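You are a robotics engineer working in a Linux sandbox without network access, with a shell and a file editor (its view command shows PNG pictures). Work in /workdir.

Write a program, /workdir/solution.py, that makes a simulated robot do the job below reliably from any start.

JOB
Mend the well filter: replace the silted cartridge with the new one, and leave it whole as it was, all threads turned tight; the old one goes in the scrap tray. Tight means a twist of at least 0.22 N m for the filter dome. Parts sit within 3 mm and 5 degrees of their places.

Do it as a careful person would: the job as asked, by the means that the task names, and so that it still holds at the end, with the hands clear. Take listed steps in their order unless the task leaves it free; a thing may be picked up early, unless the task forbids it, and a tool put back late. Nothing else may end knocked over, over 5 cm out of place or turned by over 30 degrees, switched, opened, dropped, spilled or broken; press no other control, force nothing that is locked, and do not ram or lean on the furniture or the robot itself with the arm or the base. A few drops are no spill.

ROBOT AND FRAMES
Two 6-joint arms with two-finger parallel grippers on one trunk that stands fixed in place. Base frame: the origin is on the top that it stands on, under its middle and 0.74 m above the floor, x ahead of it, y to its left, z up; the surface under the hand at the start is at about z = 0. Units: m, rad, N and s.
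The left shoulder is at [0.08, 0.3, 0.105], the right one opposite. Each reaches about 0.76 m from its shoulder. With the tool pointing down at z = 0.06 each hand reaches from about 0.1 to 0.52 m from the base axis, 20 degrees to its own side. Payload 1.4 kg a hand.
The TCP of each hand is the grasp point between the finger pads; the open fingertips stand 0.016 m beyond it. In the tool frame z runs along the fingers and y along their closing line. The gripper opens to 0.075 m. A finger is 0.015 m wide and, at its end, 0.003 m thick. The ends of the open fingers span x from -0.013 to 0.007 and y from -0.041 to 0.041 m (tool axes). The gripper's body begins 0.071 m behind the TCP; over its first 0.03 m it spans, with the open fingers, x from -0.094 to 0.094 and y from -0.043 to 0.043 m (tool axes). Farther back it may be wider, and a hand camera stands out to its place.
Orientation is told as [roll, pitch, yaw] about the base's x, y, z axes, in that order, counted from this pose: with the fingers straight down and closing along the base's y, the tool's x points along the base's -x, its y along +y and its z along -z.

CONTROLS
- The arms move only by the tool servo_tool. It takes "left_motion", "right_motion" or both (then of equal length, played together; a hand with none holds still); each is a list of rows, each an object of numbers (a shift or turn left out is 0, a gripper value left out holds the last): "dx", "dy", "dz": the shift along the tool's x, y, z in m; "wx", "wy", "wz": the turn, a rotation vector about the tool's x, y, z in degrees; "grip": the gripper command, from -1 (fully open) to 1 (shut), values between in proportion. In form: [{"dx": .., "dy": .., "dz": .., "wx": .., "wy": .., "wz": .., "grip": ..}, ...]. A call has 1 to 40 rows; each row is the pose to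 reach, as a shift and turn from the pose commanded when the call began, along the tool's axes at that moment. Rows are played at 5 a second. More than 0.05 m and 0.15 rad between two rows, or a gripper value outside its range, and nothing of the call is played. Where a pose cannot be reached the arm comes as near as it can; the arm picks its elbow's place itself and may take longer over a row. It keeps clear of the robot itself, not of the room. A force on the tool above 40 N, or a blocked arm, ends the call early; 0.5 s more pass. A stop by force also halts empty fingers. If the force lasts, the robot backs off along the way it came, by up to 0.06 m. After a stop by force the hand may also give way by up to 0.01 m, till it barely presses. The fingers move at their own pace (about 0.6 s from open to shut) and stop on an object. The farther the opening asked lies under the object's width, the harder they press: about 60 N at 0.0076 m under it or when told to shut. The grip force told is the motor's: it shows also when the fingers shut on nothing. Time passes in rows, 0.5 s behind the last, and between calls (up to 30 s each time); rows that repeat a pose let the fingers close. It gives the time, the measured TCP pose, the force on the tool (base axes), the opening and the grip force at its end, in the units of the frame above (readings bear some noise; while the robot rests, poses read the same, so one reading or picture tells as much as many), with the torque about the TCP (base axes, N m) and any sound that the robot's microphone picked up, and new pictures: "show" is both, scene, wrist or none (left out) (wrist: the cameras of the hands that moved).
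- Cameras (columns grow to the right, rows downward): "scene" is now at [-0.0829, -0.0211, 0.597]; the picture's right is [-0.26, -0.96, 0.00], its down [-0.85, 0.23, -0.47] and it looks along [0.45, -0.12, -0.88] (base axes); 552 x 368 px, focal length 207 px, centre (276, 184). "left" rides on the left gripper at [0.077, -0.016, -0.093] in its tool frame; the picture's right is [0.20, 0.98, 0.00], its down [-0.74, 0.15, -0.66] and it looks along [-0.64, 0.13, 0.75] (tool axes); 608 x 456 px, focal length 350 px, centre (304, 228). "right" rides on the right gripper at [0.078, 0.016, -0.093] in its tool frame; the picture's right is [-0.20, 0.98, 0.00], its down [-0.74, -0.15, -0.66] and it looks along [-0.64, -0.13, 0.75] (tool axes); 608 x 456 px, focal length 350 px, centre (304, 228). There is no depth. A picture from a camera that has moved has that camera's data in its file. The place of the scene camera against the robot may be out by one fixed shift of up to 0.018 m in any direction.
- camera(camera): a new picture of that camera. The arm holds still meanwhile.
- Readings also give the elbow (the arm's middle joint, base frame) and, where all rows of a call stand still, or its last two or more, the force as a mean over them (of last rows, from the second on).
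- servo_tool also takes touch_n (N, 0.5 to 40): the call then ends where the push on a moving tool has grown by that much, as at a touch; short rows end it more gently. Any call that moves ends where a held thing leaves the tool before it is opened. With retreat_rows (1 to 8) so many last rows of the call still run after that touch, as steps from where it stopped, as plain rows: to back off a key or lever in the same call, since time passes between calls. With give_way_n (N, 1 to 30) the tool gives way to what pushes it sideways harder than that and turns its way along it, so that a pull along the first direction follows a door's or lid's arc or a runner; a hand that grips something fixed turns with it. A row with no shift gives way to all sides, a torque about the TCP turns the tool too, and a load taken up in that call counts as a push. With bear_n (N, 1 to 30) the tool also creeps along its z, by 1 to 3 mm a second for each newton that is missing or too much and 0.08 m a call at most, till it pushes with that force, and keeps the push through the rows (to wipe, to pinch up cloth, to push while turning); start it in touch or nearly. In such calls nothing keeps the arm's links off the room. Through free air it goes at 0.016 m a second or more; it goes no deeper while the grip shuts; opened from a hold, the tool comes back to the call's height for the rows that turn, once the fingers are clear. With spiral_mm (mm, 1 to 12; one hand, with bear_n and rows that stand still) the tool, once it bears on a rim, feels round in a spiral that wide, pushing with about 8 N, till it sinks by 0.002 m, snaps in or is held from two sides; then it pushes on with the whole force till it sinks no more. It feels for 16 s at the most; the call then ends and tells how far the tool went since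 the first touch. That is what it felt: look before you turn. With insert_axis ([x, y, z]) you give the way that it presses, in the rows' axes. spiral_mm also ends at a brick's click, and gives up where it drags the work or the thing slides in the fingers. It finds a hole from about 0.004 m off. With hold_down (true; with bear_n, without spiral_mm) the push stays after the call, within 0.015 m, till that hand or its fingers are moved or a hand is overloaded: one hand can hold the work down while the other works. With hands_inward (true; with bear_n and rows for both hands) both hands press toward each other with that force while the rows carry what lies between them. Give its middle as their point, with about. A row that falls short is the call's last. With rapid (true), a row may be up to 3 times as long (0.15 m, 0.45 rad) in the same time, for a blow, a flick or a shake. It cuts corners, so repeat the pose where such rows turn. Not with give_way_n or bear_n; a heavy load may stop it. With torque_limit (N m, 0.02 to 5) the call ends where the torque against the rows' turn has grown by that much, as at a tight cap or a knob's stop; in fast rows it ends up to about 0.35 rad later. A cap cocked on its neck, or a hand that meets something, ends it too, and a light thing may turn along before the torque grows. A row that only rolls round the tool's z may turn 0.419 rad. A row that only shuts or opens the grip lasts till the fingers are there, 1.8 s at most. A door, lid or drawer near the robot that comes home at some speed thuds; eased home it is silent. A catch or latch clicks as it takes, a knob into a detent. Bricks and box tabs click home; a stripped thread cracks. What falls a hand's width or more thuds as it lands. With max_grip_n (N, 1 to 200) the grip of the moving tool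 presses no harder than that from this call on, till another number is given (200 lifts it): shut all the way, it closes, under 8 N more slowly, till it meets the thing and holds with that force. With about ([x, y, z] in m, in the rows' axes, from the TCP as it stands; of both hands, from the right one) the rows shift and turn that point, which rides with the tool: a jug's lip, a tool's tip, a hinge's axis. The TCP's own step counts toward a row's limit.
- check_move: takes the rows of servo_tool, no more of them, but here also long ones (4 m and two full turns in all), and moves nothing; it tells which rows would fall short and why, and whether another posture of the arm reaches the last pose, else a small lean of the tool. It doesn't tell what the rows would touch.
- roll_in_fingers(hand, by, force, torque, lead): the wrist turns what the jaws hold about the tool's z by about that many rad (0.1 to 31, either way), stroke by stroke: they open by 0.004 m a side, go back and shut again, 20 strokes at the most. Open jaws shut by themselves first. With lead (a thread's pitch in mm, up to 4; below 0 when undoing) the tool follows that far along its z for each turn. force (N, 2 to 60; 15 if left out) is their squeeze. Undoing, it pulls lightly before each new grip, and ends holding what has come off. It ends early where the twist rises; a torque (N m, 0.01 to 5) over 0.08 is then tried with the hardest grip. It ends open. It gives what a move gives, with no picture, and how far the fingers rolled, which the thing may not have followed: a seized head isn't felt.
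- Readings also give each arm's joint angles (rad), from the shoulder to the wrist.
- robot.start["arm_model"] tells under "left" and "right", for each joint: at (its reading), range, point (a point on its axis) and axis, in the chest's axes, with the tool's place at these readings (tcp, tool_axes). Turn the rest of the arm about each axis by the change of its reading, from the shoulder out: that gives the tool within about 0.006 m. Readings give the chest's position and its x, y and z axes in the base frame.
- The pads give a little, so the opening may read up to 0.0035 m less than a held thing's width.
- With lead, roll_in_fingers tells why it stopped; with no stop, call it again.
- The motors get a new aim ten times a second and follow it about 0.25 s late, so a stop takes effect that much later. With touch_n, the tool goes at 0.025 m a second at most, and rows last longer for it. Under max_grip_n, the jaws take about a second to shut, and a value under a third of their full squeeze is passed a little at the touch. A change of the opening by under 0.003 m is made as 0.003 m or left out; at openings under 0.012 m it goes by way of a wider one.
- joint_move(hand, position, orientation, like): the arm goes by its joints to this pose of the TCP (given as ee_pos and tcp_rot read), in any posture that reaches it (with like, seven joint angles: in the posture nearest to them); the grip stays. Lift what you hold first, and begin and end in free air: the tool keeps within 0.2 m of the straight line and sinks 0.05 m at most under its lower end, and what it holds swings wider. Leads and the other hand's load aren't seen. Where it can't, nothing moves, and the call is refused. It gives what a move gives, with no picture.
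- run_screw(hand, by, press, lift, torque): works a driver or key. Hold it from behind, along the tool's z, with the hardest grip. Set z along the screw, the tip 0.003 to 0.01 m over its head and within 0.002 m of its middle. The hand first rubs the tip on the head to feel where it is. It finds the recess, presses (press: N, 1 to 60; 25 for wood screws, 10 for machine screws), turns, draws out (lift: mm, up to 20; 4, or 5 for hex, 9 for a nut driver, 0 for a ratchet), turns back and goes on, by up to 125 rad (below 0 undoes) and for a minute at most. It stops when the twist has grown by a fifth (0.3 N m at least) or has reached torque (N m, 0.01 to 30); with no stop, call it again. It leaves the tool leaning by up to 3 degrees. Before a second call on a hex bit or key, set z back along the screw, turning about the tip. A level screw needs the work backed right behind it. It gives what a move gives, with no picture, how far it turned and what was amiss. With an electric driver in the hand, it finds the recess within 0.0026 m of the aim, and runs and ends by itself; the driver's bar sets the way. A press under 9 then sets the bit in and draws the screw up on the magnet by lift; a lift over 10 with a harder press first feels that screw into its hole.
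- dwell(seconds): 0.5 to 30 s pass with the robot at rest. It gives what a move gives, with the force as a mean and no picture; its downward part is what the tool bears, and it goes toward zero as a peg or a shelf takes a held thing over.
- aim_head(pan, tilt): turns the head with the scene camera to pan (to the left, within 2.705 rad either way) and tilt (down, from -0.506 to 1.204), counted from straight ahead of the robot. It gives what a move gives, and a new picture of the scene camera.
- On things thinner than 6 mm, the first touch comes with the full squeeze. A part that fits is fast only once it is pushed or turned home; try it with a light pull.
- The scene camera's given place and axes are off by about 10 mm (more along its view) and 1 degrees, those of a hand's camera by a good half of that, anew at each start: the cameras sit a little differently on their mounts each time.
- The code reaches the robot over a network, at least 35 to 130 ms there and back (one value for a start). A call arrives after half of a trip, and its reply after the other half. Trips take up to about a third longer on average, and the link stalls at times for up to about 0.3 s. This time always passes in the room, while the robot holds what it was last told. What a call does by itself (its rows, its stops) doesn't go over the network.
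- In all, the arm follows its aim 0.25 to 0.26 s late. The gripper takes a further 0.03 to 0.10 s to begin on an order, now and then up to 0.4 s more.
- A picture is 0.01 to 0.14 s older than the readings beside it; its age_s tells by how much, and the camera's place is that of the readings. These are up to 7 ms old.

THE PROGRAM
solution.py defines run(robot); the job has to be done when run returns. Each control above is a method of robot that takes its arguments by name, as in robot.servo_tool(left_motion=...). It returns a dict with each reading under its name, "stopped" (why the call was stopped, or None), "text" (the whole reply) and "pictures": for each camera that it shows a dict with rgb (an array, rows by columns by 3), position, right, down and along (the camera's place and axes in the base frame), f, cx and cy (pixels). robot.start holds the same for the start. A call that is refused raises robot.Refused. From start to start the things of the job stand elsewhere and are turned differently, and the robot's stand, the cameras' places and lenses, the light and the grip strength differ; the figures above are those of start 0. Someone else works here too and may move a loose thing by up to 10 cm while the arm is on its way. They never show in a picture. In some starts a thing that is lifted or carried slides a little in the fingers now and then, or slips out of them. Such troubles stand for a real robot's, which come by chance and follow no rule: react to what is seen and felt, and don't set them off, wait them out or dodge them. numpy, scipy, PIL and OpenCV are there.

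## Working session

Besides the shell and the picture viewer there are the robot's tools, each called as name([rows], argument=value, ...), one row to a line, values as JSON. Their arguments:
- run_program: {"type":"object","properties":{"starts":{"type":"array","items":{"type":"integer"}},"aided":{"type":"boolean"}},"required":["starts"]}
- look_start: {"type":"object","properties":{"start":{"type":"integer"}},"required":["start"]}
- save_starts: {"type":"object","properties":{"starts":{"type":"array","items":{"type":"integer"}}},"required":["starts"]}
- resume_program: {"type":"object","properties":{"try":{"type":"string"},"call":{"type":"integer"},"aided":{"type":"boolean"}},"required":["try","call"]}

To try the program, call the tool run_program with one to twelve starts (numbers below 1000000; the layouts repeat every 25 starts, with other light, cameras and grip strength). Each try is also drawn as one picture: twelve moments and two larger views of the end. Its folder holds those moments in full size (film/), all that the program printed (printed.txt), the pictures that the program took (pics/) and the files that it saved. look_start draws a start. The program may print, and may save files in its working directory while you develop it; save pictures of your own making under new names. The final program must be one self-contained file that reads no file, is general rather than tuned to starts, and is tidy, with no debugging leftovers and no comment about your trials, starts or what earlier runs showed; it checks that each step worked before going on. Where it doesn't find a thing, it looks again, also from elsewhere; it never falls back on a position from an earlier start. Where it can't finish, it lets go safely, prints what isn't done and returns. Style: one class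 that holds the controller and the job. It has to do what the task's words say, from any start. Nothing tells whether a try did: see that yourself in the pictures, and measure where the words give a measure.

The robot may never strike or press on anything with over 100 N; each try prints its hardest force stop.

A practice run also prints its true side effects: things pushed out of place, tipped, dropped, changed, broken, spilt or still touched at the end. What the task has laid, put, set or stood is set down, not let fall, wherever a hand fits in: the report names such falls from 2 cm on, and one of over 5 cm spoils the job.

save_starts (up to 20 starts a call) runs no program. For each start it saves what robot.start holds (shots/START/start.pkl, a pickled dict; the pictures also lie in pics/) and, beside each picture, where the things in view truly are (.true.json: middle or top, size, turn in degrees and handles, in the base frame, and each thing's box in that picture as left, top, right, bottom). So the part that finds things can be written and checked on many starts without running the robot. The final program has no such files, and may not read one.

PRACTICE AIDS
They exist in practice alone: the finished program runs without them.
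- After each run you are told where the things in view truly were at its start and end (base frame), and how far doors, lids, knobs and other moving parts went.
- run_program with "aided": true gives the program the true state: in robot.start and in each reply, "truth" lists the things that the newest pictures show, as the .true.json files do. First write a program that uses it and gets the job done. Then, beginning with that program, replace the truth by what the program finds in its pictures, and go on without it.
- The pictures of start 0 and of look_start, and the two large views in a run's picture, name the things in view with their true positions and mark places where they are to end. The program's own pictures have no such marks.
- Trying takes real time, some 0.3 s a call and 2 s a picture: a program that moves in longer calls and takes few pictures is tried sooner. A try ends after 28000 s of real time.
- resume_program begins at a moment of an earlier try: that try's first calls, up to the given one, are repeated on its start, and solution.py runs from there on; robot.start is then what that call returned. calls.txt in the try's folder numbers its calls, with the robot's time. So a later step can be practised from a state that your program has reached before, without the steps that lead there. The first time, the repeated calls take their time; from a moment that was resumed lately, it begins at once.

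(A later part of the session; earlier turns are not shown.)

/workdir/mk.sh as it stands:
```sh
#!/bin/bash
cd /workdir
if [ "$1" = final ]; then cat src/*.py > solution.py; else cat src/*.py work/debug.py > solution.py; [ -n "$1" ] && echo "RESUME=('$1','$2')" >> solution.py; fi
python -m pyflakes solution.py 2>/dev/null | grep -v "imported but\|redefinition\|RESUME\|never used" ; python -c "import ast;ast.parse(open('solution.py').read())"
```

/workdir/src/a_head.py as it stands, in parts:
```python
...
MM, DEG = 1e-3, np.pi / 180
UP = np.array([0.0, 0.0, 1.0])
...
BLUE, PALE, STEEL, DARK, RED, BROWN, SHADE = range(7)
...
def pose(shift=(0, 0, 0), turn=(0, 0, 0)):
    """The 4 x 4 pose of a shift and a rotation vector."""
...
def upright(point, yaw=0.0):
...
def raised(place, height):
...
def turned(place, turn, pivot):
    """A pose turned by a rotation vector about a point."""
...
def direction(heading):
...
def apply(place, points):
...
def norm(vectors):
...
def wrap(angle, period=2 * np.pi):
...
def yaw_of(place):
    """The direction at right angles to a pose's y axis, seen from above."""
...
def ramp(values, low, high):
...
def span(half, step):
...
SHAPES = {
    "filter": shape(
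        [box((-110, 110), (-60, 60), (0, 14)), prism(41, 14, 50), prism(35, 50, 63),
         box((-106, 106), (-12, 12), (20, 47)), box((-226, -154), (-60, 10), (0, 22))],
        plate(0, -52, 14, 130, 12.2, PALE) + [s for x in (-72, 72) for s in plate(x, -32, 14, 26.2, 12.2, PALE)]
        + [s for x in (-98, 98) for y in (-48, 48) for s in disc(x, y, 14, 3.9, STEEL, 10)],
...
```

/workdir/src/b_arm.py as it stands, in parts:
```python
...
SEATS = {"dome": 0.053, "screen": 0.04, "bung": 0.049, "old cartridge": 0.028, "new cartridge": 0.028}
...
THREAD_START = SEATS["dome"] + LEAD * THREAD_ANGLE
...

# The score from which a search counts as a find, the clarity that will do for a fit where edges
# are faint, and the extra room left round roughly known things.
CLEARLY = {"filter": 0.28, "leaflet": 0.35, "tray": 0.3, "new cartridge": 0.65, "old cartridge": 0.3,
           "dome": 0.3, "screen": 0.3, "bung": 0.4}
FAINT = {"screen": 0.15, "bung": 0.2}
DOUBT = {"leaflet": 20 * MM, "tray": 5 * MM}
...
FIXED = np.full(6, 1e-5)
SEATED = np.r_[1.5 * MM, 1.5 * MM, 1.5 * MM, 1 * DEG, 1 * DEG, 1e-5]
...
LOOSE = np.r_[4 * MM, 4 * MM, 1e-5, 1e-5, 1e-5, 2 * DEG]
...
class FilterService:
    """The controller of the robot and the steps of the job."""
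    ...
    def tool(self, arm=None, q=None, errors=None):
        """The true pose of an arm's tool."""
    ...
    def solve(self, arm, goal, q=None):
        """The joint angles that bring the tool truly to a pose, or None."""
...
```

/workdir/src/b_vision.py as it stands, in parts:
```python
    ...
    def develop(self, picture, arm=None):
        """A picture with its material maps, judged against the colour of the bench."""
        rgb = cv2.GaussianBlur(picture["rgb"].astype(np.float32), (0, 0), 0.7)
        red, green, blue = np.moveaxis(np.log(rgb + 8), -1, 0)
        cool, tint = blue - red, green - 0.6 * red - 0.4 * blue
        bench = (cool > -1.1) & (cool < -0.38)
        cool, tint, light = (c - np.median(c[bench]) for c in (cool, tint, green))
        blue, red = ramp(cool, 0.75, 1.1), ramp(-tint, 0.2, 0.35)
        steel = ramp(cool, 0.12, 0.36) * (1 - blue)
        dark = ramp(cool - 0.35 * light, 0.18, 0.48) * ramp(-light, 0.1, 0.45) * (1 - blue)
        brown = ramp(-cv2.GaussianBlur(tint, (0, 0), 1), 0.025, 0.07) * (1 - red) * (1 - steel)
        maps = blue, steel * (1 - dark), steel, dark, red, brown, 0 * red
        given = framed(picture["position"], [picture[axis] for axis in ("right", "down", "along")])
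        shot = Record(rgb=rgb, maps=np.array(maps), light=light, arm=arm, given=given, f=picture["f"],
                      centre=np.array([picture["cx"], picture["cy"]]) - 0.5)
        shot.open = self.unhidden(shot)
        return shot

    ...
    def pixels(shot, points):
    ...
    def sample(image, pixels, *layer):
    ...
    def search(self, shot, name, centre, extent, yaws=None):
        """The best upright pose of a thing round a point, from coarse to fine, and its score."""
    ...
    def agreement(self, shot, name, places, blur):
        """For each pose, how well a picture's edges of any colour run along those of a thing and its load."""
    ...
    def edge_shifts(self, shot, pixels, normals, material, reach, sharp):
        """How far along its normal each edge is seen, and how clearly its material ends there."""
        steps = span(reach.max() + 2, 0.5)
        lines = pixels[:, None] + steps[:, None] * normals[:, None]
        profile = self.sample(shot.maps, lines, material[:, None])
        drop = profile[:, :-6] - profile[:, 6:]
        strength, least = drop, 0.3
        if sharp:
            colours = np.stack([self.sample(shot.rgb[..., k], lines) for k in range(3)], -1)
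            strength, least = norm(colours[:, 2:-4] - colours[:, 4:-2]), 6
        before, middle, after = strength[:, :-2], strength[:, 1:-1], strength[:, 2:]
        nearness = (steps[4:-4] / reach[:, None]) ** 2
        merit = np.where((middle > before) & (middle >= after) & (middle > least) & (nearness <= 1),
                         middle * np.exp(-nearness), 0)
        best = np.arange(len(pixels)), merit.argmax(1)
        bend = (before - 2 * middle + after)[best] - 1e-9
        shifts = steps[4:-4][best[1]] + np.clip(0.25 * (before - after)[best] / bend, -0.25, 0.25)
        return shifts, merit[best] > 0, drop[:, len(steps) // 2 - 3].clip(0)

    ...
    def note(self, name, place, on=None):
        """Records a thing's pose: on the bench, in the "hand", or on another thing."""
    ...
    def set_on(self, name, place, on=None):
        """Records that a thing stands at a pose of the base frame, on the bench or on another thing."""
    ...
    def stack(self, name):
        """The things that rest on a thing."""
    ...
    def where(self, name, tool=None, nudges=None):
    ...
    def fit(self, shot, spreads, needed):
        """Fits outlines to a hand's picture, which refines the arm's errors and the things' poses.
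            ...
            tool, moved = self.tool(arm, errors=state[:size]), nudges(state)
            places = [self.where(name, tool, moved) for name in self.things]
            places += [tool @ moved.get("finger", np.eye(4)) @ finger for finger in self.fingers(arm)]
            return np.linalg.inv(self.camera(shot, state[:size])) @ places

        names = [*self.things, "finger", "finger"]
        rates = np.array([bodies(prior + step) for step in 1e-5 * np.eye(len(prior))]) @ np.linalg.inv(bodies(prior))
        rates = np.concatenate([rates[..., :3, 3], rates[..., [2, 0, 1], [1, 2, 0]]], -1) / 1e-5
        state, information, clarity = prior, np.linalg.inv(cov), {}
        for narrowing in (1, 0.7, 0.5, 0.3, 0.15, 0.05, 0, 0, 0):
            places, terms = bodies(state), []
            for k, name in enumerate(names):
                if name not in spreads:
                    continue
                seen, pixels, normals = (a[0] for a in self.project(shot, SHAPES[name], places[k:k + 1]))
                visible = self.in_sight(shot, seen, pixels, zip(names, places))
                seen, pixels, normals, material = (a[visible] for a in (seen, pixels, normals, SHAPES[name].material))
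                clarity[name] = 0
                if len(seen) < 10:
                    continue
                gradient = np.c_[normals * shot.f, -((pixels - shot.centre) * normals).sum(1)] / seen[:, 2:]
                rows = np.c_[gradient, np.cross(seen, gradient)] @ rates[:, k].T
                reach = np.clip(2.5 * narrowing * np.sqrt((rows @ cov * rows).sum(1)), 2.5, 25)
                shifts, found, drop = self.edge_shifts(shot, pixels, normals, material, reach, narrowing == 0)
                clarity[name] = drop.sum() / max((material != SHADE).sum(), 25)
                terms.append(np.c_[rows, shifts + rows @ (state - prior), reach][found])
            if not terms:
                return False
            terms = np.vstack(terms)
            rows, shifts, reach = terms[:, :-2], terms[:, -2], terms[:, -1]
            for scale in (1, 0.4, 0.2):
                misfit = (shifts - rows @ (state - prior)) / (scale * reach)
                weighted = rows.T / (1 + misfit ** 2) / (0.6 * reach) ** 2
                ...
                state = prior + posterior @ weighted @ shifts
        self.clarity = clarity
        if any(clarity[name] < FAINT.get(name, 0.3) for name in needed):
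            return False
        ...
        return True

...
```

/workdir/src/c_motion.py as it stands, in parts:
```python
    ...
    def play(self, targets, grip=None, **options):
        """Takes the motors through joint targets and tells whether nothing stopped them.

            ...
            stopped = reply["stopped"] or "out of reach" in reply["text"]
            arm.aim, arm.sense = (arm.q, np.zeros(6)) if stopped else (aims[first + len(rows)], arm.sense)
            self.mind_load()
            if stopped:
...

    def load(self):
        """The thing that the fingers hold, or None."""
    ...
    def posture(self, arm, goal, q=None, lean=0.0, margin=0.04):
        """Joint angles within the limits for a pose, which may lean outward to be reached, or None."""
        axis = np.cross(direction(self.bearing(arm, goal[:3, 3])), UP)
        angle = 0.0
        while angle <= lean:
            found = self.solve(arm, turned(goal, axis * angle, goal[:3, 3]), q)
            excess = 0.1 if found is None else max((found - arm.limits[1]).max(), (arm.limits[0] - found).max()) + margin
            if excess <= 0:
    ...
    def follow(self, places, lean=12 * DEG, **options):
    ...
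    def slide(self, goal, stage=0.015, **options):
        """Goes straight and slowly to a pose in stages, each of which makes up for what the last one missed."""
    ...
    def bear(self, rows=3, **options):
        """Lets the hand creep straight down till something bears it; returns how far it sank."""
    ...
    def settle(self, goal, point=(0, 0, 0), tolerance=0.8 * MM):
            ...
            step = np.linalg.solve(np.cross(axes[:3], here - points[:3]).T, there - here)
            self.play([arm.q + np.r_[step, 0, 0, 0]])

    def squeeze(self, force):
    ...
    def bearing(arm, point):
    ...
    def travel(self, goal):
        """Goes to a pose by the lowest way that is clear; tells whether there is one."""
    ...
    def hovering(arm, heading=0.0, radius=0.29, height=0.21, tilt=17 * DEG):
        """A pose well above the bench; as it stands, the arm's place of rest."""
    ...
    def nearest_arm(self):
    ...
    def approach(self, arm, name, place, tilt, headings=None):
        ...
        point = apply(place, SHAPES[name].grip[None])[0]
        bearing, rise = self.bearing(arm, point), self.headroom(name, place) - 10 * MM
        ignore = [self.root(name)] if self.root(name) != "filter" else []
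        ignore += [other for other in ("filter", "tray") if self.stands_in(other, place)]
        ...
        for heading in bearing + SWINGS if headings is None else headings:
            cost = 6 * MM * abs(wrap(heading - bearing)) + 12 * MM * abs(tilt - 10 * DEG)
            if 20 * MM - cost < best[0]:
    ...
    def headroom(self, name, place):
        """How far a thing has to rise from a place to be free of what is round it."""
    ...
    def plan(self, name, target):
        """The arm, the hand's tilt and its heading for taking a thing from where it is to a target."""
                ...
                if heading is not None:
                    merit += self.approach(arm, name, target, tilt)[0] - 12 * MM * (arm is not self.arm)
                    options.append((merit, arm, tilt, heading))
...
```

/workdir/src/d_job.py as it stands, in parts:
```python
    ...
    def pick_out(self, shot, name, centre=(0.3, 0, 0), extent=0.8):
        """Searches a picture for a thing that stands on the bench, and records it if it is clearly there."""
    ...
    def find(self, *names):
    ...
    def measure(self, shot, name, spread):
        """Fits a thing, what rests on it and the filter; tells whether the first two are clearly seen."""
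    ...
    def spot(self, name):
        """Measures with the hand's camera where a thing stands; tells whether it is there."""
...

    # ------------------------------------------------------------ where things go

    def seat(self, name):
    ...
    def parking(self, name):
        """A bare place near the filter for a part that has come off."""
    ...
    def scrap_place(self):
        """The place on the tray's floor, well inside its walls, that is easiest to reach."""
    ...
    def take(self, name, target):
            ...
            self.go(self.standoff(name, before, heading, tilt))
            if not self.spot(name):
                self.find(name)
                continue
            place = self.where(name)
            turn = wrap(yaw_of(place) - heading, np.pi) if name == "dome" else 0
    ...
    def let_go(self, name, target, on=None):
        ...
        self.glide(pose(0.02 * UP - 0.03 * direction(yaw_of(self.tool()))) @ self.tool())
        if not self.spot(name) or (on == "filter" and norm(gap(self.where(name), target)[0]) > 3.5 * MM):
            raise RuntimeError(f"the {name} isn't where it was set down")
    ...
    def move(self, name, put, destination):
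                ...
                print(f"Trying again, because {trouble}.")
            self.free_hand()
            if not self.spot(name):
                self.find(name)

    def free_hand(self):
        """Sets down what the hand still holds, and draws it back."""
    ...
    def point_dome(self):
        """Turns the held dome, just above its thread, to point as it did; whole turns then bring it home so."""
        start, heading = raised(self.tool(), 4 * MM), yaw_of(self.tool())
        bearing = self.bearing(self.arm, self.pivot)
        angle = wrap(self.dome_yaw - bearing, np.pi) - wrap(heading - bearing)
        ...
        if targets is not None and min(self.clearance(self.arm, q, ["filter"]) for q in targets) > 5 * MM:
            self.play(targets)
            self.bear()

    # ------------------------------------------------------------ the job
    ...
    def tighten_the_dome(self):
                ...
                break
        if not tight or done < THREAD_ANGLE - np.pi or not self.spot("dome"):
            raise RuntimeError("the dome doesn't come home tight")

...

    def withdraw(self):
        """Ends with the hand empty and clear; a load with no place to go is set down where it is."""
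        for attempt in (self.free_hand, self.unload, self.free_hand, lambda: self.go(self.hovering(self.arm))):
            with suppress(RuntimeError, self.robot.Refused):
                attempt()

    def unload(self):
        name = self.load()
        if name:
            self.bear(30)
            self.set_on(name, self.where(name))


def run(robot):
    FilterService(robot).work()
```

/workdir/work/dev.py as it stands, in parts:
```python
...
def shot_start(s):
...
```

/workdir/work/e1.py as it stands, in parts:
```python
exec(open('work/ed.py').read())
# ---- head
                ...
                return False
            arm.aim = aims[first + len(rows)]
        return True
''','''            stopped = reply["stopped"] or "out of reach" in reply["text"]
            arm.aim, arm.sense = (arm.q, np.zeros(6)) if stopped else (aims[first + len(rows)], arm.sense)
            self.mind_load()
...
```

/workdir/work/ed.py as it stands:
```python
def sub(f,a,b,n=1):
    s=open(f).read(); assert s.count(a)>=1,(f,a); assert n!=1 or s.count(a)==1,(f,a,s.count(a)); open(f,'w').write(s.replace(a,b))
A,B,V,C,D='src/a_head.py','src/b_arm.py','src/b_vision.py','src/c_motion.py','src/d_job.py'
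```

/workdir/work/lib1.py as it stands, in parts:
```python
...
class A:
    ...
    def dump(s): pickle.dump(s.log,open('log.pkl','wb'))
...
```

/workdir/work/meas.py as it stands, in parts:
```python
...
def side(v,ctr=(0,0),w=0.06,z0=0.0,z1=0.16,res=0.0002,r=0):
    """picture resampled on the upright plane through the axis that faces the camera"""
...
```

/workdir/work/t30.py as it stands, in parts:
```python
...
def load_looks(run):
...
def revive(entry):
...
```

View /workdir/work/a.png

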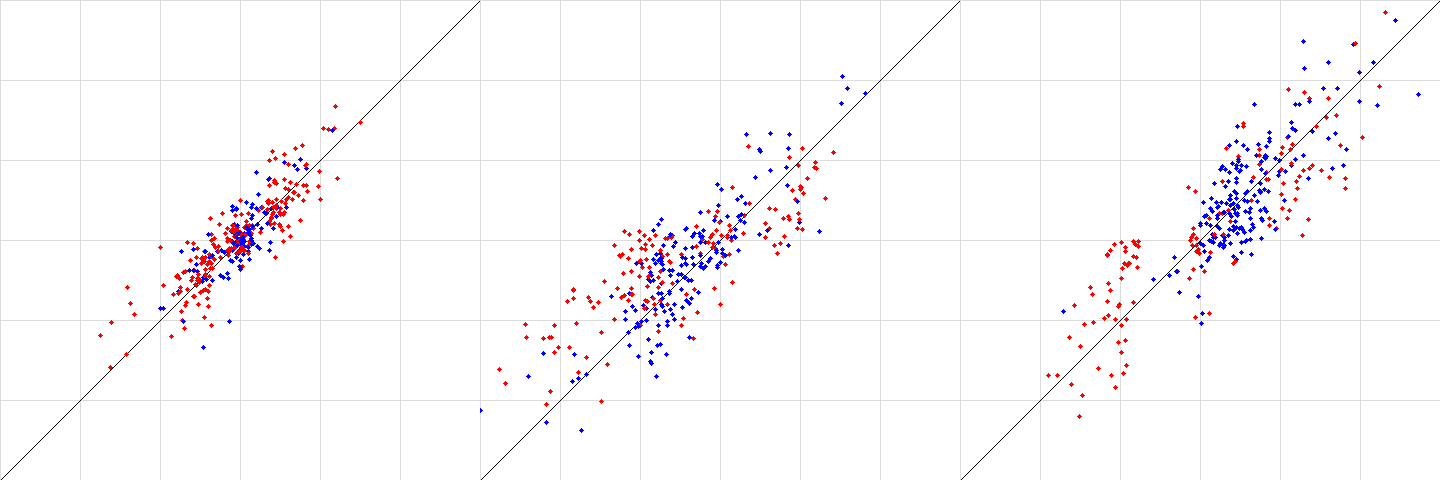

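```bash
cd /workdir; cp -r src work/src_027; cat > work/e3.py <<'EOF'
exec(open('work/ed.py').read())
sub(V,"blue, red = ramp(cool, 0.75, 1.1), ramp(-tint, 0.2, 0.35)","blue, red = ramp(cool, 0.66, 0.95), ramp(-tint, 0.2, 0.35)")
sub(V,"""                terms.append(np.c_[rows, shifts""","""                self.match[name] = (found & (abs(shifts) < 1)).sum() / max(len(seen), 25)
                terms.append(np.c_[rows, shifts""")
sub(V,"        state, information, clarity = prior, np.linalg.inv(cov), {}\n","        state, information, clarity = prior, np.linalg.inv(cov), {}\n        self.match = {}\n")
EOF
python work/e3.py; cat > work/t46.py <<'EOF'
exec(open('work/t30.py').read())
import re,copy
out=[]
for run in sys.argv[1:]:
    L=load_looks(run); log=open(f'runs/{run}/log.txt').read().split('\n'); done=set(); k=0
    for l in log:
        m=re.match(r"(\d+)   fit (\w+) \{(.*)\}.*err\[",l)
        if not m or int(m[1]) in done: continue
        n=int(m[1]); done.add(n); names=re.findall(r"'([\w ]+)'",m[3])
        full=[x for x in SHAPES if x[:6] in names and x not in('filter','bung','finger')]
        if not full: continue
        name=full[0]
        if name=='dome':
            k+=1
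            if k%4: continue
        v,shot,tr,pic=revive(L[n])
        if name not in v.things or tr.get(name) is None: continue
        th=v.things[name]
        if th.on is None and not v.pick_out(shot,name,th.place[:3,3]*[1,1,0],0.04): print(run,n,name,'nopick'); continue
        th=v.things[name]; keep=pickle.dumps((v.things,v.arm.errors,v.arm.cov))
        ok=v.measure(shot,name,LOOSE if th.on is None else SEATED)
        c=apply(v.where(name),np.array([[0,0,{'dome':.0485,'screen':.0305}.get(name,.035)]]))[0]; e=norm(c-tr[name][0])*1e3
        ag=v.agreement(shot,name,v.where(name)[None],0.7)[0]
        out.append((run,n,name,str(th.on),1,v.clarity[name],v.match.get(name,0),ag,e))
        if 'bung' in v.clarity: out.append((run,n,'bung',str(th.on),1,v.clarity['bung'],v.match.get('bung',0),ag,e))
        # wrong: thing displaced, or another thing
        for kind in (0,1):
            v.things,v.arm.errors,v.arm.cov=pickle.loads(keep); th=v.things[name]; nm=name
            if kind==0:
                a=n*2.4; th.place=pose(0.025*direction(a))@th.place
            else:
                if th.on!='filter' or name=='dome': continue
                nm='screen' if name!='screen' else 'new cartridge'
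                for s in v.stack(name): del v.things[s]
                del v.things[name]; v.set_on(nm,v.seat(nm),'filter')
            v.measure(shot,nm,LOOSE if th.on is None else SEATED)
            if kind==0 and norm(apply(v.where(name),np.array([[0,0,{'dome':.0485,'screen':.0305}.get(name,.035)]]))[0]-tr[name][0])<0.005: continue
            out.append((run,n,nm,str(th.on),-kind,v.clarity[nm],v.match.get(nm,0),v.agreement(shot,nm,v.where(nm)[None],0.7)[0],0))
pickle.dump(out,open(f'work/t46_{sys.argv[1]}.pkl','wb'))
EOF
time (OMP_NUM_THREADS=1 python work/t46.py 027_start{52,54,57,60,65,72} & OMP_NUM_THREADS=1 python work/t46.py 027_start{63,64,66,68,71,74}; wait)
cat > work/t47.py <<'EOF'
import pickle,glob,numpy as np
np.set_printoptions(suppress=True,precision=2)
O=[o for f in glob.glob('work/t46_*.pkl') for o in pickle.load(open(f,'rb'))]
for key in sorted({o[2:5] for o in O}):
    R=np.array([o[5:] for o in O if o[2:5]==key]); q=[0,10,50] if key[2]==1 else [50,90,100]
    print(str(key).ljust(34),str(len(R)).ljust(3),'clar',np.percentile(R[:,0],q),'match',np.percentile(R[:,1],q),'agree',np.percentile(R[:,2],q),'err',np.percentile(R[:,3],[50,100]) if key[2]==1 else '')
for o in O:
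    if o[4]==1 and o[5]<0.33 and o[2] not in('screen','bung'): print(o[:4],np.array(o[5:]))
EOF
python work/t47.py
```

```text
027_start71 233 screen nopick
('bung', 'None', 1)                21  clar [0.35 0.44 0.54] match [0.72 0.76 0.83] agree [0.25 0.28 0.31] err [1.6  3.43]
('bung', 'filter', 1)              20  clar [0.37 0.42 0.59] match [0.75 0.78 0.9 ] agree [0.2  0.22 0.25] err [1.4  2.27]
('dome', 'None', 0)                1   clar [0.01 0.01 0.01] match [0.1 0.1 0.1] agree [-0.03 -0.03 -0.03] err 
('dome', 'None', 1)                1   clar [0.76 0.76 0.76] match [0.84 0.84 0.84] agree [0.32 0.32 0.32] err [1.91 1.91]
('dome', 'filter', 0)              47  clar [0.03 0.11 0.21] match [0.11 0.2  0.31] agree [-0.    0.02  0.04] err 
('dome', 'filter', 1)              47  clar [0.37 0.67 0.81] match [0.62 0.68 0.77] agree [0.27 0.29 0.33] err [0.7  1.23]
('new cartridge', 'None', 0)       9   clar [0.01 0.05 0.1 ] match [0.11 0.16 0.16] agree [-0.01  0.01  0.01] err 
('new cartridge', 'None', 1)       10  clar [0.69 0.72 0.81] match [0.77 0.78 0.84] agree [0.5  0.52 0.6 ] err [0.82 1.51]
('new cartridge', 'filter', -1)    20  clar [0.05 0.08 0.11] match [0.27 0.3  0.38] agree [0.01 0.05 0.06] err 
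('new cartridge', 'filter', 0)     10  clar [0.03 0.06 0.07] match [0.16 0.28 0.28] agree [-0.03  0.01  0.02] err 
('new cartridge', 'filter', 1)     10  clar [0.68 0.69 0.82] match [0.77 0.77 0.79] agree [0.41 0.42 0.44] err [0.82 1.36]
('old cartridge', 'filter', 0)     14  clar [0.03 0.08 0.11] match [0.2  0.27 0.29] agree [-0.    0.05  0.06] err 
('old cartridge', 'filter', 1)     14  clar [0.   0.24 0.52] match [0.   0.79 0.89] agree [0.01 0.18 0.41] err [0.71 1.68]
('old cartridge', 'tray', 0)       13  clar [0.05 0.11 0.13] match [0.12 0.17 0.24] agree [-0.01  0.02  0.09] err 
('old cartridge', 'tray', 1)       13  clar [0.3  0.31 0.59] match [0.84 0.84 0.93] agree [0.27 0.54 0.55] err [1.71 7.88]
('screen', 'None', 0)              21  clar [0.03 0.08 0.09] match [0.23 0.32 0.4 ] agree [-0.01  0.03  0.05] err 
('screen', 'None', 1)              21  clar [0.42 0.52 0.66] match [0.51 0.63 0.69] agree [0.25 0.28 0.31] err [1.6  3.43]
('screen', 'filter', -1)           24  clar [0.04 0.07 0.12] match [0.23 0.29 0.34] agree [-0.01  0.01  0.04] err 
('screen', 'filter', 0)            20  clar [0.04 0.07 0.23] match [0.25 0.3  0.36] agree [-0.01  0.03  0.04] err 
('screen', 'filter', 1)            20  clar [0.31 0.39 0.46] match [0.52 0.57 0.73] agree [0.2  0.22 0.25] err [1.4  2.27]
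('tray', 'None', 0)                2   clar [0.06 0.11 0.12] match [0.21 0.32 0.35] agree [-0.02 -0.02 -0.02] err 
('tray', 'None', 1)                2   clar [0.43 0.43 0.44] match [0.61 0.62 0.65] agree [0.06 0.07 0.1 ] err [19.02 19.99]
('027_start66', 210, 'old cartridge', 'tray') [0.3  0.84 0.27 5.3 ]
('027_start66', 215, 'old cartridge', 'tray') [0.3  0.84 0.56 6.22]
('027_start66', 241, 'old cartridge', 'tray') [0.33 0.88 0.55 5.5 ]
('027_start72', 136, 'old cartridge', 'filter') [0.16 0.89 0.22 0.  ]
('027_start72', 157, 'old cartridge', 'filter') [0.   0.   0.01 0.76]
real	0m22.856s
user	0m40.555s
sys	0m0.456s
```

```bash
cd /workdir; cat > work/t48.py <<'EOF'
exec(open('work/t30.py').read())
import re
for run in sys.argv[1:]:
    L=load_looks(run); log=open(f'runs/{run}/log.txt').read().split('\n'); cal=False; out=[]; done=set()
    for l in log:
        if 'CALIBRATE' in l: cal=True; first=True; out.append('|')
        elif re.match(r"\d+ ([A-Z]|=)",l): cal=False
        m=re.match(r"(\d+)   fit",l)
        if cal and m and int(m[1]) not in done:
            n=int(m[1]); done.add(n); v,shot,tr,pic=revive(L[n]); arm=v.arm
            if first:
                v.fit(shot,{'finger':FIXED},['finger']); out.append(f"F{v.clarity['finger']:.2f}/{v.match['finger']:.2f}")
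                place,score=v.search(shot,'filter',v.pivot,0.08,[yaw_of(v.where('filter'))]); arm.errors[9:12]-=place[:3,3]-v.pivot; first=False; out.append(f"s{score:.2f}")
            v.fit(shot,{'filter':FIXED,**{name:SEATED for name in v.stack('filter')}},['filter']); out.append(f"{v.clarity['filter']:.2f}/{v.match.get('filter',0):.2f}")
    print(run[4:],*out)
EOF
time (OMP_NUM_THREADS=1 python work/t48.py 027_start{52,54,57,60,65,72} 024_start{25,27,29,30,31,38} & OMP_NUM_THREADS=1 python work/t48.py 027_start{63,64,66,68,71,74} 024_start{39,40,43,46,47,48}; wait)
```

```text
start52 | F0.83/0.94 s0.47 0.60/0.97 0.85/0.98 0.86/0.95 0.75/0.97 0.83/0.93 0.79/0.95 0.79/0.95
start54 | F0.68/0.91 s0.23 0.59/0.92 0.71/0.95 0.77/0.94 0.67/0.92 0.61/0.91 0.65/0.94 0.73/0.92
start57 | F0.88/1.00 s0.55 0.76/0.94 0.79/0.97 0.82/0.95 0.73/0.94 0.78/0.92 0.66/0.94 0.71/0.94
start60 | F0.86/1.00 s0.61 0.79/0.97 0.78/0.99 0.79/0.96 0.76/0.94 0.76/0.96 0.66/0.91 0.74/0.97
start65 | F0.53/1.00 s0.54 0.64/0.93 0.50/0.95 0.46/0.65 0.69/0.91 0.65/0.92 0.64/0.92 0.64/0.93
start72 | F0.97/1.00 s0.57 0.84/0.97 0.84/0.95 0.88/0.95 0.86/0.99 0.77/0.93 0.74/0.92 0.86/0.96
start25 | F0.85/1.00 s0.53 0.74/0.87 0.77/0.96 0.79/0.97 0.74/0.97 0.70/0.91 0.62/0.94 0.68/0.94 | F0.77/1.00 s0.76 0.70/0.89 0.60/0.92 0.62/0.91 0.68/0.90 0.71/0.94 0.68/0.92 0.69/0.84 0.70/0.94
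start27 | F0.86/1.00 s0.56 0.71/0.94 0.76/0.95 0.81/0.98 0.71/0.96 0.77/0.96 0.69/0.88 0.70/0.97
start29 |
start30 | F0.90/1.00 s0.54 0.73/0.95 0.76/0.98 0.73/0.90 0.52/0.95 0.78/0.96 0.65/0.92 0.70/0.91
start31 | F0.80/0.97 s0.58 0.76/0.94 0.80/0.96 0.81/0.95 0.72/0.95 0.78/0.96 0.66/0.93 0.74/0.93
start38 | F0.88/1.00 s0.50 0.84/0.98 0.83/0.96 0.85/0.92 0.77/0.97 0.84/0.93 0.77/0.95 0.78/0.95
start63 | F0.90/1.00 s0.46 0.85/0.96 0.84/0.95 0.88/0.96 0.82/0.98 0.85/0.90 0.71/0.91 0.82/0.94
start64 | F0.93/0.94 s0.52 0.84/0.97 0.86/0.96 0.79/0.93 0.68/0.98 0.85/0.93 0.76/0.94 0.72/0.93
start66 | F0.85/0.91 s0.66 0.88/0.94 0.85/0.96 0.86/0.97 0.83/0.96 0.78/0.95 0.72/0.94 0.79/0.97 | F0.55/0.74 s0.76 0.68/0.88 0.60/0.90 0.55/0.87 0.70/0.91 0.65/0.95 0.61/0.91 0.70/0.91 0.66/0.97
start68 | F0.91/0.94 s0.60 0.79/0.98 0.83/0.97 0.84/0.96 0.76/0.96 0.84/0.95 0.68/0.93 0.76/0.94
start71 | F0.77/1.00 s0.58 0.76/0.94 0.77/0.92 0.79/0.95 0.76/0.93 0.63/0.94 0.66/0.94 0.69/0.95 | F0.83/0.88 s0.63 0.81/0.94 0.76/0.93 0.69/0.88 0.79/0.91 0.81/0.95 0.79/0.94 0.72/0.92 0.76/0.93
start74 | F0.88/0.94 s0.60 0.79/0.97 0.84/0.95 0.82/0.94 0.79/0.96 0.72/0.92 0.68/0.94 0.77/0.96 | F0.84/1.00 s0.57 0.73/0.88 0.67/0.94 0.66/0.89 0.78/0.93 0.78/0.95 0.75/0.95 0.73/0.88 0.71/0.93
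start39 | F0.84/0.94 s0.53 0.66/0.94 0.73/0.95 0.75/0.95 0.63/0.97 0.72/0.95 0.68/0.94 0.71/0.96
start40 | F0.81/1.00 s0.53 0.78/0.88 0.66/0.91 0.65/0.89 0.77/0.91 0.77/0.92 0.74/0.95 0.74/0.89
start43 | F0.86/1.00 s0.62 0.62/0.93 0.68/0.94 0.70/0.96 0.59/0.92 0.68/0.95 0.55/0.93 0.59/0.95
start46 | F0.94/0.97 s0.63 0.82/0.98 0.79/0.96 0.81/0.94 0.77/0.94 0.71/0.93 0.70/0.92 0.74/0.95 | F0.84/0.91 s0.60 0.68/0.94 0.63/0.92 0.62/0.90 0.72/0.89 0.74/0.91 0.71/0.94 0.71/0.88 0.68/0.92
start47 | F0.88/1.00 s0.58 0.80/0.93 0.81/0.97 0.81/0.97 0.80/0.95 0.68/0.95 0.70/0.95 0.79/0.93
start48 | F0.71/1.00 s0.65 0.70/0.93 0.73/0.95 0.71/0.95 0.71/0.97 0.61/0.92 0.59/0.91 0.65/0.92 | F0.80/1.00 s0.75 0.72/0.93 0.66/0.92 0.62/0.86 0.73/0.88 0.75/0.94 0.73/0.94 0.72/0.90 0.73/0.93
real	0m16.689s
user	0m25.292s
sys	0m0.399s
```

```bash
cd /workdir; cat > work/e4.py <<'EOF'
exec(open('work/ed.py').read())
# colour-independent clarity
sub(V,"""                self.match[name] = (found & (abs(shifts) < 1)).sum() / max(len(seen), 25)\n""","")
sub(V,"        self.match = {}\n","")
sub(V,"""                shifts, found, drop = self.edge_shifts(shot, pixels, normals, material, reach, narrowing == 0)
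                clarity[name] = drop.sum() / max((material != SHADE).sum(), 25)
""","""                shifts, found = self.edge_shifts(shot, pixels, normals, material, reach, narrowing == 0)
                matched[name] = (found & (abs(shifts) < 1)).sum() / max(len(seen), 25)
""")
sub(V,"state, information, clarity = prior","state, information, matched = prior")
sub(V,"                clarity[name] = 0\n","                matched[name] = 0\n")
sub(V,"""        self.clarity = clarity
        if any(clarity[name] < FAINT.get(name, 0.3) for name in needed):""","""        self.clarity = matched
        if any(matched[name] < MATCHED.get(name, 0.5) for name in needed):""")
sub(V,'''        """How far along its normal each edge is seen, and how clearly its material ends there."""
        steps = span(reach.max() + 2, 0.5)
        lines = pixels[:, None] + steps[:, None] * normals[:, None]
        profile = self.sample(shot.maps, lines, material[:, None])
        drop = profile[:, :-6] - profile[:, 6:]
        strength, least = drop, 0.3
        if sharp:
            colours = np.stack([self.sample(shot.rgb[..., k], lines) for k in range(3)], -1)
            strength, least = norm(colours[:, 2:-4] - colours[:, 4:-2]), 6
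''','''        """How far along its normal each edge is seen, if at all: where its material ends, or at any sharp step."""
        steps = span(reach.max() + 2, 0.5)
        lines = pixels[:, None] + steps[:, None] * normals[:, None]
        if sharp:
            colours = np.stack([self.sample(shot.rgb[..., k], lines) for k in range(3)], -1)
            strength, least = norm(colours[:, 2:-4] - colours[:, 4:-2]), 6
        else:
            profile = self.sample(shot.maps, lines, material[:, None])
            strength, least = profile[:, :-6] - profile[:, 6:], 0.3
''')
sub(V,"return shifts, merit[best] > 0, drop[:, len(steps) // 2 - 3].clip(0)","return shifts, merit[best] > 0")
sub(B,'''# The score from which a search counts as a find, the clarity that will do for a fit where edges
# are faint, and the extra room left round roughly known things.''','''# The score from which a search counts as a find, the share of an outline that a fit has to
# match where that isn't half, and the extra room left round roughly known things.''')
sub(B,'FAINT = {"screen": 0.15, "bung": 0.2}','MATCHED = {"screen": 0.43, "filter": 0.75}')
# aim after bearing
sub(C,"""            arm.aim, arm.sense = (arm.q, np.zeros(6)) if stopped else (aims[first + len(rows)], arm.sense)
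""","""            arm.aim = aims[first + len(rows)]
            if stopped or "bear_n" in options:
                arm.aim, arm.sense = arm.q, np.zeros(6)
""")
# lean about the load's foot
sub(C,'''        """Joint angles within the limits for a pose, which may lean outward to be reached, or None."""
        axis = np.cross(direction(self.bearing(arm, goal[:3, 3])), UP)
        angle = 0.0
        while angle <= lean:
            found = self.solve(arm, turned(goal, axis * angle, goal[:3, 3]), q)
''','''        """Joint angles within the limits for a pose, or None. To reach it, the hand may lean about its load's foot."""
        axis = np.cross(direction(self.bearing(arm, goal[:3, 3])), UP)
        foot, angle = self.where(self.load(), goal) if self.load() else goal, 0.0
        while angle <= lean:
            found = self.solve(arm, turned(goal, axis * angle, foot[:3, 3]), q)
''')
sub(C,"self.headroom(name, place) - 10 * MM\n","self.headroom(name, place) - 5 * MM\n")
sub(C,"cost = 6 * MM * abs(wrap(heading - bearing)) + 12 * MM * abs(tilt - 10 * DEG)","cost = (6 * abs(wrap(heading - bearing)) + 12 * abs(tilt - 10 * DEG) + 40 * max(tilt - 25 * DEG, 0)) * MM")
sub(C,"- 12 * MM * (arm is not self.arm)","- 10 * MM * (arm is not self.arm)")
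sub(C,"            self.play([arm.q + np.r_[step, 0, 0, 0]])\n","            self.play([arm.q + share * np.r_[step, 0, 0, 0] for share in (0.4, 0.8)])\n")
# look again from other sides
sub(D,'''    # ------------------------------------------------------------ where things go
''','''    def examine(self, name):
        """Like spot, but looks again from either side before it gives a thing up."""
        views = [turned(raised(self.tool(), 0.01), swing * UP, self.where(name)[:3, 3]) for swing in (0.5, -0.5)]
        return self.spot(name) or any(self.travel(view) and self.spot(name) for view in views)

    # ------------------------------------------------------------ where things go
''')
sub(D,"""            if not self.spot(name):
                self.find(name)
                continue
""","""            if not self.examine(name):
                self.find(name)
                continue
""")
sub(D,'if not self.spot(name) or (on == "filter"','if not self.examine(name) or (on == "filter"')
sub(D,"""            self.free_hand()
            if not self.spot(name):
                self.find(name)
""","""            self.free_hand()
""")
sub(D,'''        start, heading = raised(self.tool(), 4 * MM), yaw_of(self.tool())
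''','''        start, heading = raised(self.tool(), 5 * MM), yaw_of(self.tool())
''')
sub(D,'''            self.play(targets)
            self.bear()
''','''            self.slide(start, 3 * MM)
            self.follow(places)
            self.bear(4)
''')
sub(D,'or not self.spot("dome"):\n            raise RuntimeError("the dome doesn\'t come home','or not self.examine("dome"):\n            raise RuntimeError("the dome doesn\'t come home')
EOF
python work/e4.py
cat > work/t35.py <<'EOF'
exec(open('work/t30.py').read())
for s in eval(sys.argv[1]):
    st,T=shot_start(s); v=FilterService(Record(start=st))
    for a in v.arms: a.q=a.rest=v.posture(a,v.hovering(a),lean=25*DEG)
    P=lambda n:upright([*T[n]['centre'][:2],0],T[n]['yaw']*DEG)
    v.note('filter',P('filter dome')); v.pivot=v.where('filter')[:3,3]
    for n,t in ('tray','scrap tray'),('leaflet','leaflet'),('new cartridge','new cartridge'):
        if t in T: v.note(n,P(t))
    if 'new cartridge' not in v.things or 'tray' not in v.things: print(s,'missing'); continue
    v.arm=v.nearest_arm(); v.overviews=[None]; v.bare=lambda *a:True; v.overlook=lambda:None; v.pick_out=lambda *a:None
    out=[]; t0=time.time()
    def mv(n,target,on=None):
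        try: a,t,h=v.plan(n,target); out.append(f"{n[:3]} {a.side[0]} t{t/DEG:.0f} s{wrap(h-v.bearing(a,v.where(n)[:3,3]))/DEG:.0f} r{norm((target[:3,3]-a.points[0])[:2]):.2f}"); v.arm=a
        except RuntimeError as e: out.append(f"{n[:3]} FAIL")
        v.set_on(n,upright(target[:3,3],v.bearing(v.arm,target[:3,3])),on)
    v.set_on('dome',upright(v.pivot+THREAD_START*UP,v.bearing(v.arm,v.pivot)),'filter'); mv('dome',v.parking('dome'))
    v.note('screen',pose(SEATS['screen']*UP),'filter'); v.note('bung',pose(SEATS['bung']*UP),'screen'); mv('screen',v.parking('screen'))
    v.note('old cartridge',pose(SEATS['old cartridge']*UP),'filter'); mv('old cartridge',v.scrap_place(),'tray')
    mv('new cartridge',v.seat('new cartridge'),'filter')
    mv('screen',v.seat('screen'),'filter'); mv('dome',v.seat('dome'),'filter')
    print(s,' | '.join(out),f"{time.time()-t0:.0f}s",flush=True)
EOF
export OMP_NUM_THREADS=1; time (python work/t35.py "range(13)" > work/o1.txt & python work/t35.py "range(13,25)" > work/o2.txt; wait); cat work/o1.txt work/o2.txt
```

```text
0 dom l t16 s0 r0.29 | scr l t10 s0 r0.23 | old r t16 s0 r0.21 | new r t16 s30 r0.44 | scr r t19 s0 r0.44 | dom l t16 s0 r0.28 5s
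1 dom r t19 s0 r0.24 | scr r t10 s0 r0.35 | old r t10 s0 r0.45 | new r t10 s0 r0.22 | scr r t10 s0 r0.22 | dom r t19 s0 r0.22 5s
2 dom r t22 s0 r0.31 | scr r t10 s50 r0.23 | old r t10 s50 r0.43 | new r t10 s0 r0.18 | scr r t10 s0 r0.18 | dom r t22 s0 r0.18 7s
3 missing
4 dom l t22 s0 r0.32 | scr l t10 s50 r0.27 | old l t10 s50 r0.41 | new l t10 s0 r0.18 | scr l t10 s0 r0.18 | dom l t22 s0 r0.18 7s
5 dom r t19 s0 r0.24 | scr r t10 s0 r0.35 | old r t10 s0 r0.45 | new r t10 s0 r0.22 | scr r t10 s0 r0.22 | dom r t19 s0 r0.22 5s
6 dom r t19 s0 r0.24 | scr r t10 s0 r0.33 | old r t10 s0 r0.45 | new r t10 s0 r0.22 | scr r t10 s0 r0.22 | dom r t19 s0 r0.22 5s
7 dom r t19 s0 r0.35 | scr r t10 s0 r0.31 | old r t10 s0 r0.45 | new r t10 s15 r0.22 | scr r t10 s0 r0.22 | dom r t19 s0 r0.22 7s
8 dom r t19 s0 r0.24 | scr r t10 s0 r0.35 | old r t10 s0 r0.45 | new r t10 s0 r0.22 | scr r t10 s0 r0.22 | dom r t19 s0 r0.22 6s
9 dom r t19 s0 r0.24 | scr r t10 s0 r0.35 | old r t10 s0 r0.45 | new r t10 s0 r0.22 | scr r t10 s0 r0.22 | dom r t19 s0 r0.22 5s
10 dom r t16 s0 r0.33 | scr r t10 s0 r0.34 | old r t10 s0 r0.39 | new r t10 s0 r0.24 | scr r t10 s0 r0.24 | dom r t16 s0 r0.24 7s
11 dom r t19 s0 r0.35 | scr r t10 s0 r0.34 | old r t10 s0 r0.45 | new r t10 s0 r0.22 | scr r t10 s-50 r0.22 | dom r t19 s0 r0.22 8s
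12 dom r t19 s0 r0.24 | scr r t10 s0 r0.35 | old r t10 s0 r0.45 | new r t10 s0 r0.22 | scr r t10 s0 r0.22 | dom r t19 s0 r0.22 5s
13 dom r t16 s0 r0.26 | scr r t10 s0 r0.36 | old r t22 s0 r0.49 | new r t10 s0 r0.24 | scr r t10 s0 r0.24 | dom r t16 s0 r0.24 5s
14 dom r t19 s0 r0.30 | scr r t10 s0 r0.35 | old r t10 s0 r0.45 | new r t10 s50 r0.22 | scr r t10 s0 r0.22 | dom r t19 s0 r0.22 5s
15 dom l t19 s0 r0.37 | scr l t10 s0 r0.45 | old l t10 s0 r0.25 | new l t10 s-30 r0.33 | scr l t10 s15 r0.33 | dom l t19 s0 r0.33 5s
16 dom l t16 s0 r0.29 | scr l t10 s0 r0.23 | old r t16 s0 r0.21 | new r t16 s15 r0.44 | scr r t19 s0 r0.44 | dom l t16 s0 r0.28 4s
17 dom r t22 s0 r0.31 | scr r t10 s50 r0.23 | old r t10 s50 r0.43 | new r t10 s0 r0.18 | scr r t10 s0 r0.18 | dom r t22 s0 r0.18 7s
18 dom r t19 s0 r0.24 | scr r t10 s0 r0.31 | old r t10 s0 r0.45 | new r t10 s0 r0.22 | scr r t10 s0 r0.22 | dom r t19 s0 r0.22 5s
19 dom r t19 s0 r0.24 | scr r t10 s0 r0.36 | old r t10 s0 r0.45 | new r t10 s0 r0.22 | scr r t10 s0 r0.22 | dom r t19 s0 r0.22 5s
20 dom r t19 s0 r0.24 | scr r t10 s0 r0.35 | old r t10 s0 r0.45 | new r t10 s0 r0.22 | scr r t10 s0 r0.22 | dom r t19 s0 r0.22 5s
21 dom l t16 s0 r0.28 | scr l t10 s0 r0.21 | old r t16 s0 r0.21 | new r t16 s0 r0.44 | scr r t19 s0 r0.44 | dom l t16 s0 r0.28 6s
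22 dom l t19 s0 r0.28 | scr l t10 s0 r0.29 | old r t19 s0 r0.20 | new r t19 s0 r0.47 | scr r t28 s0 r0.47 | dom l t19 s0 r0.21 7s
23 dom l t16 s0 r0.29 | scr l t10 s0 r0.25 | old r t16 s0 r0.21 | new r t16 s0 r0.44 | scr l t10 s0 r0.28 | dom l t16 s0 r0.28 6s
24 dom l t16 s0 r0.29 | scr l t10 s0 r0.25 | old r t16 s0 r0.21 | new r t16 s0 r0.44 | scr l t10 s0 r0.28 | dom l t16 s0 r0.28 5s
real	1m12.353s
user	2m14.835s
sys	0m0.155s
```

```bash
cd /workdir; cat > work/e5.py <<'EOF'
exec(open('work/ed.py').read())
s=open(D).read(); a=s.index('    def withdraw(self):'); b=s.index('def run(robot)')
s=s[:a]+'''    def withdraw(self):
        """Ends with the hand empty and clear; a load with no place to go is set down where it is."""
        with suppress(RuntimeError, self.robot.Refused):
            self.free_hand()
        with suppress(RuntimeError, self.robot.Refused):
            name = self.load()
            if name:
                while self.bear(15) > 0.02:
                    pass
                self.set_on(name, self.where(name))
                self.free_hand()
            rests = [self.hovering(self.arm, heading * DEG) for heading in (0, 40, -40)]
            any(self.travel(rest) for rest in rests if norm((rest[:3, 3] - self.pivot)[:2]) > 0.1)


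'''+s[b:]
open(D,'w').write(s)
EOF
python work/e5.py; ./mk.sh
```

```text
(no output)
```

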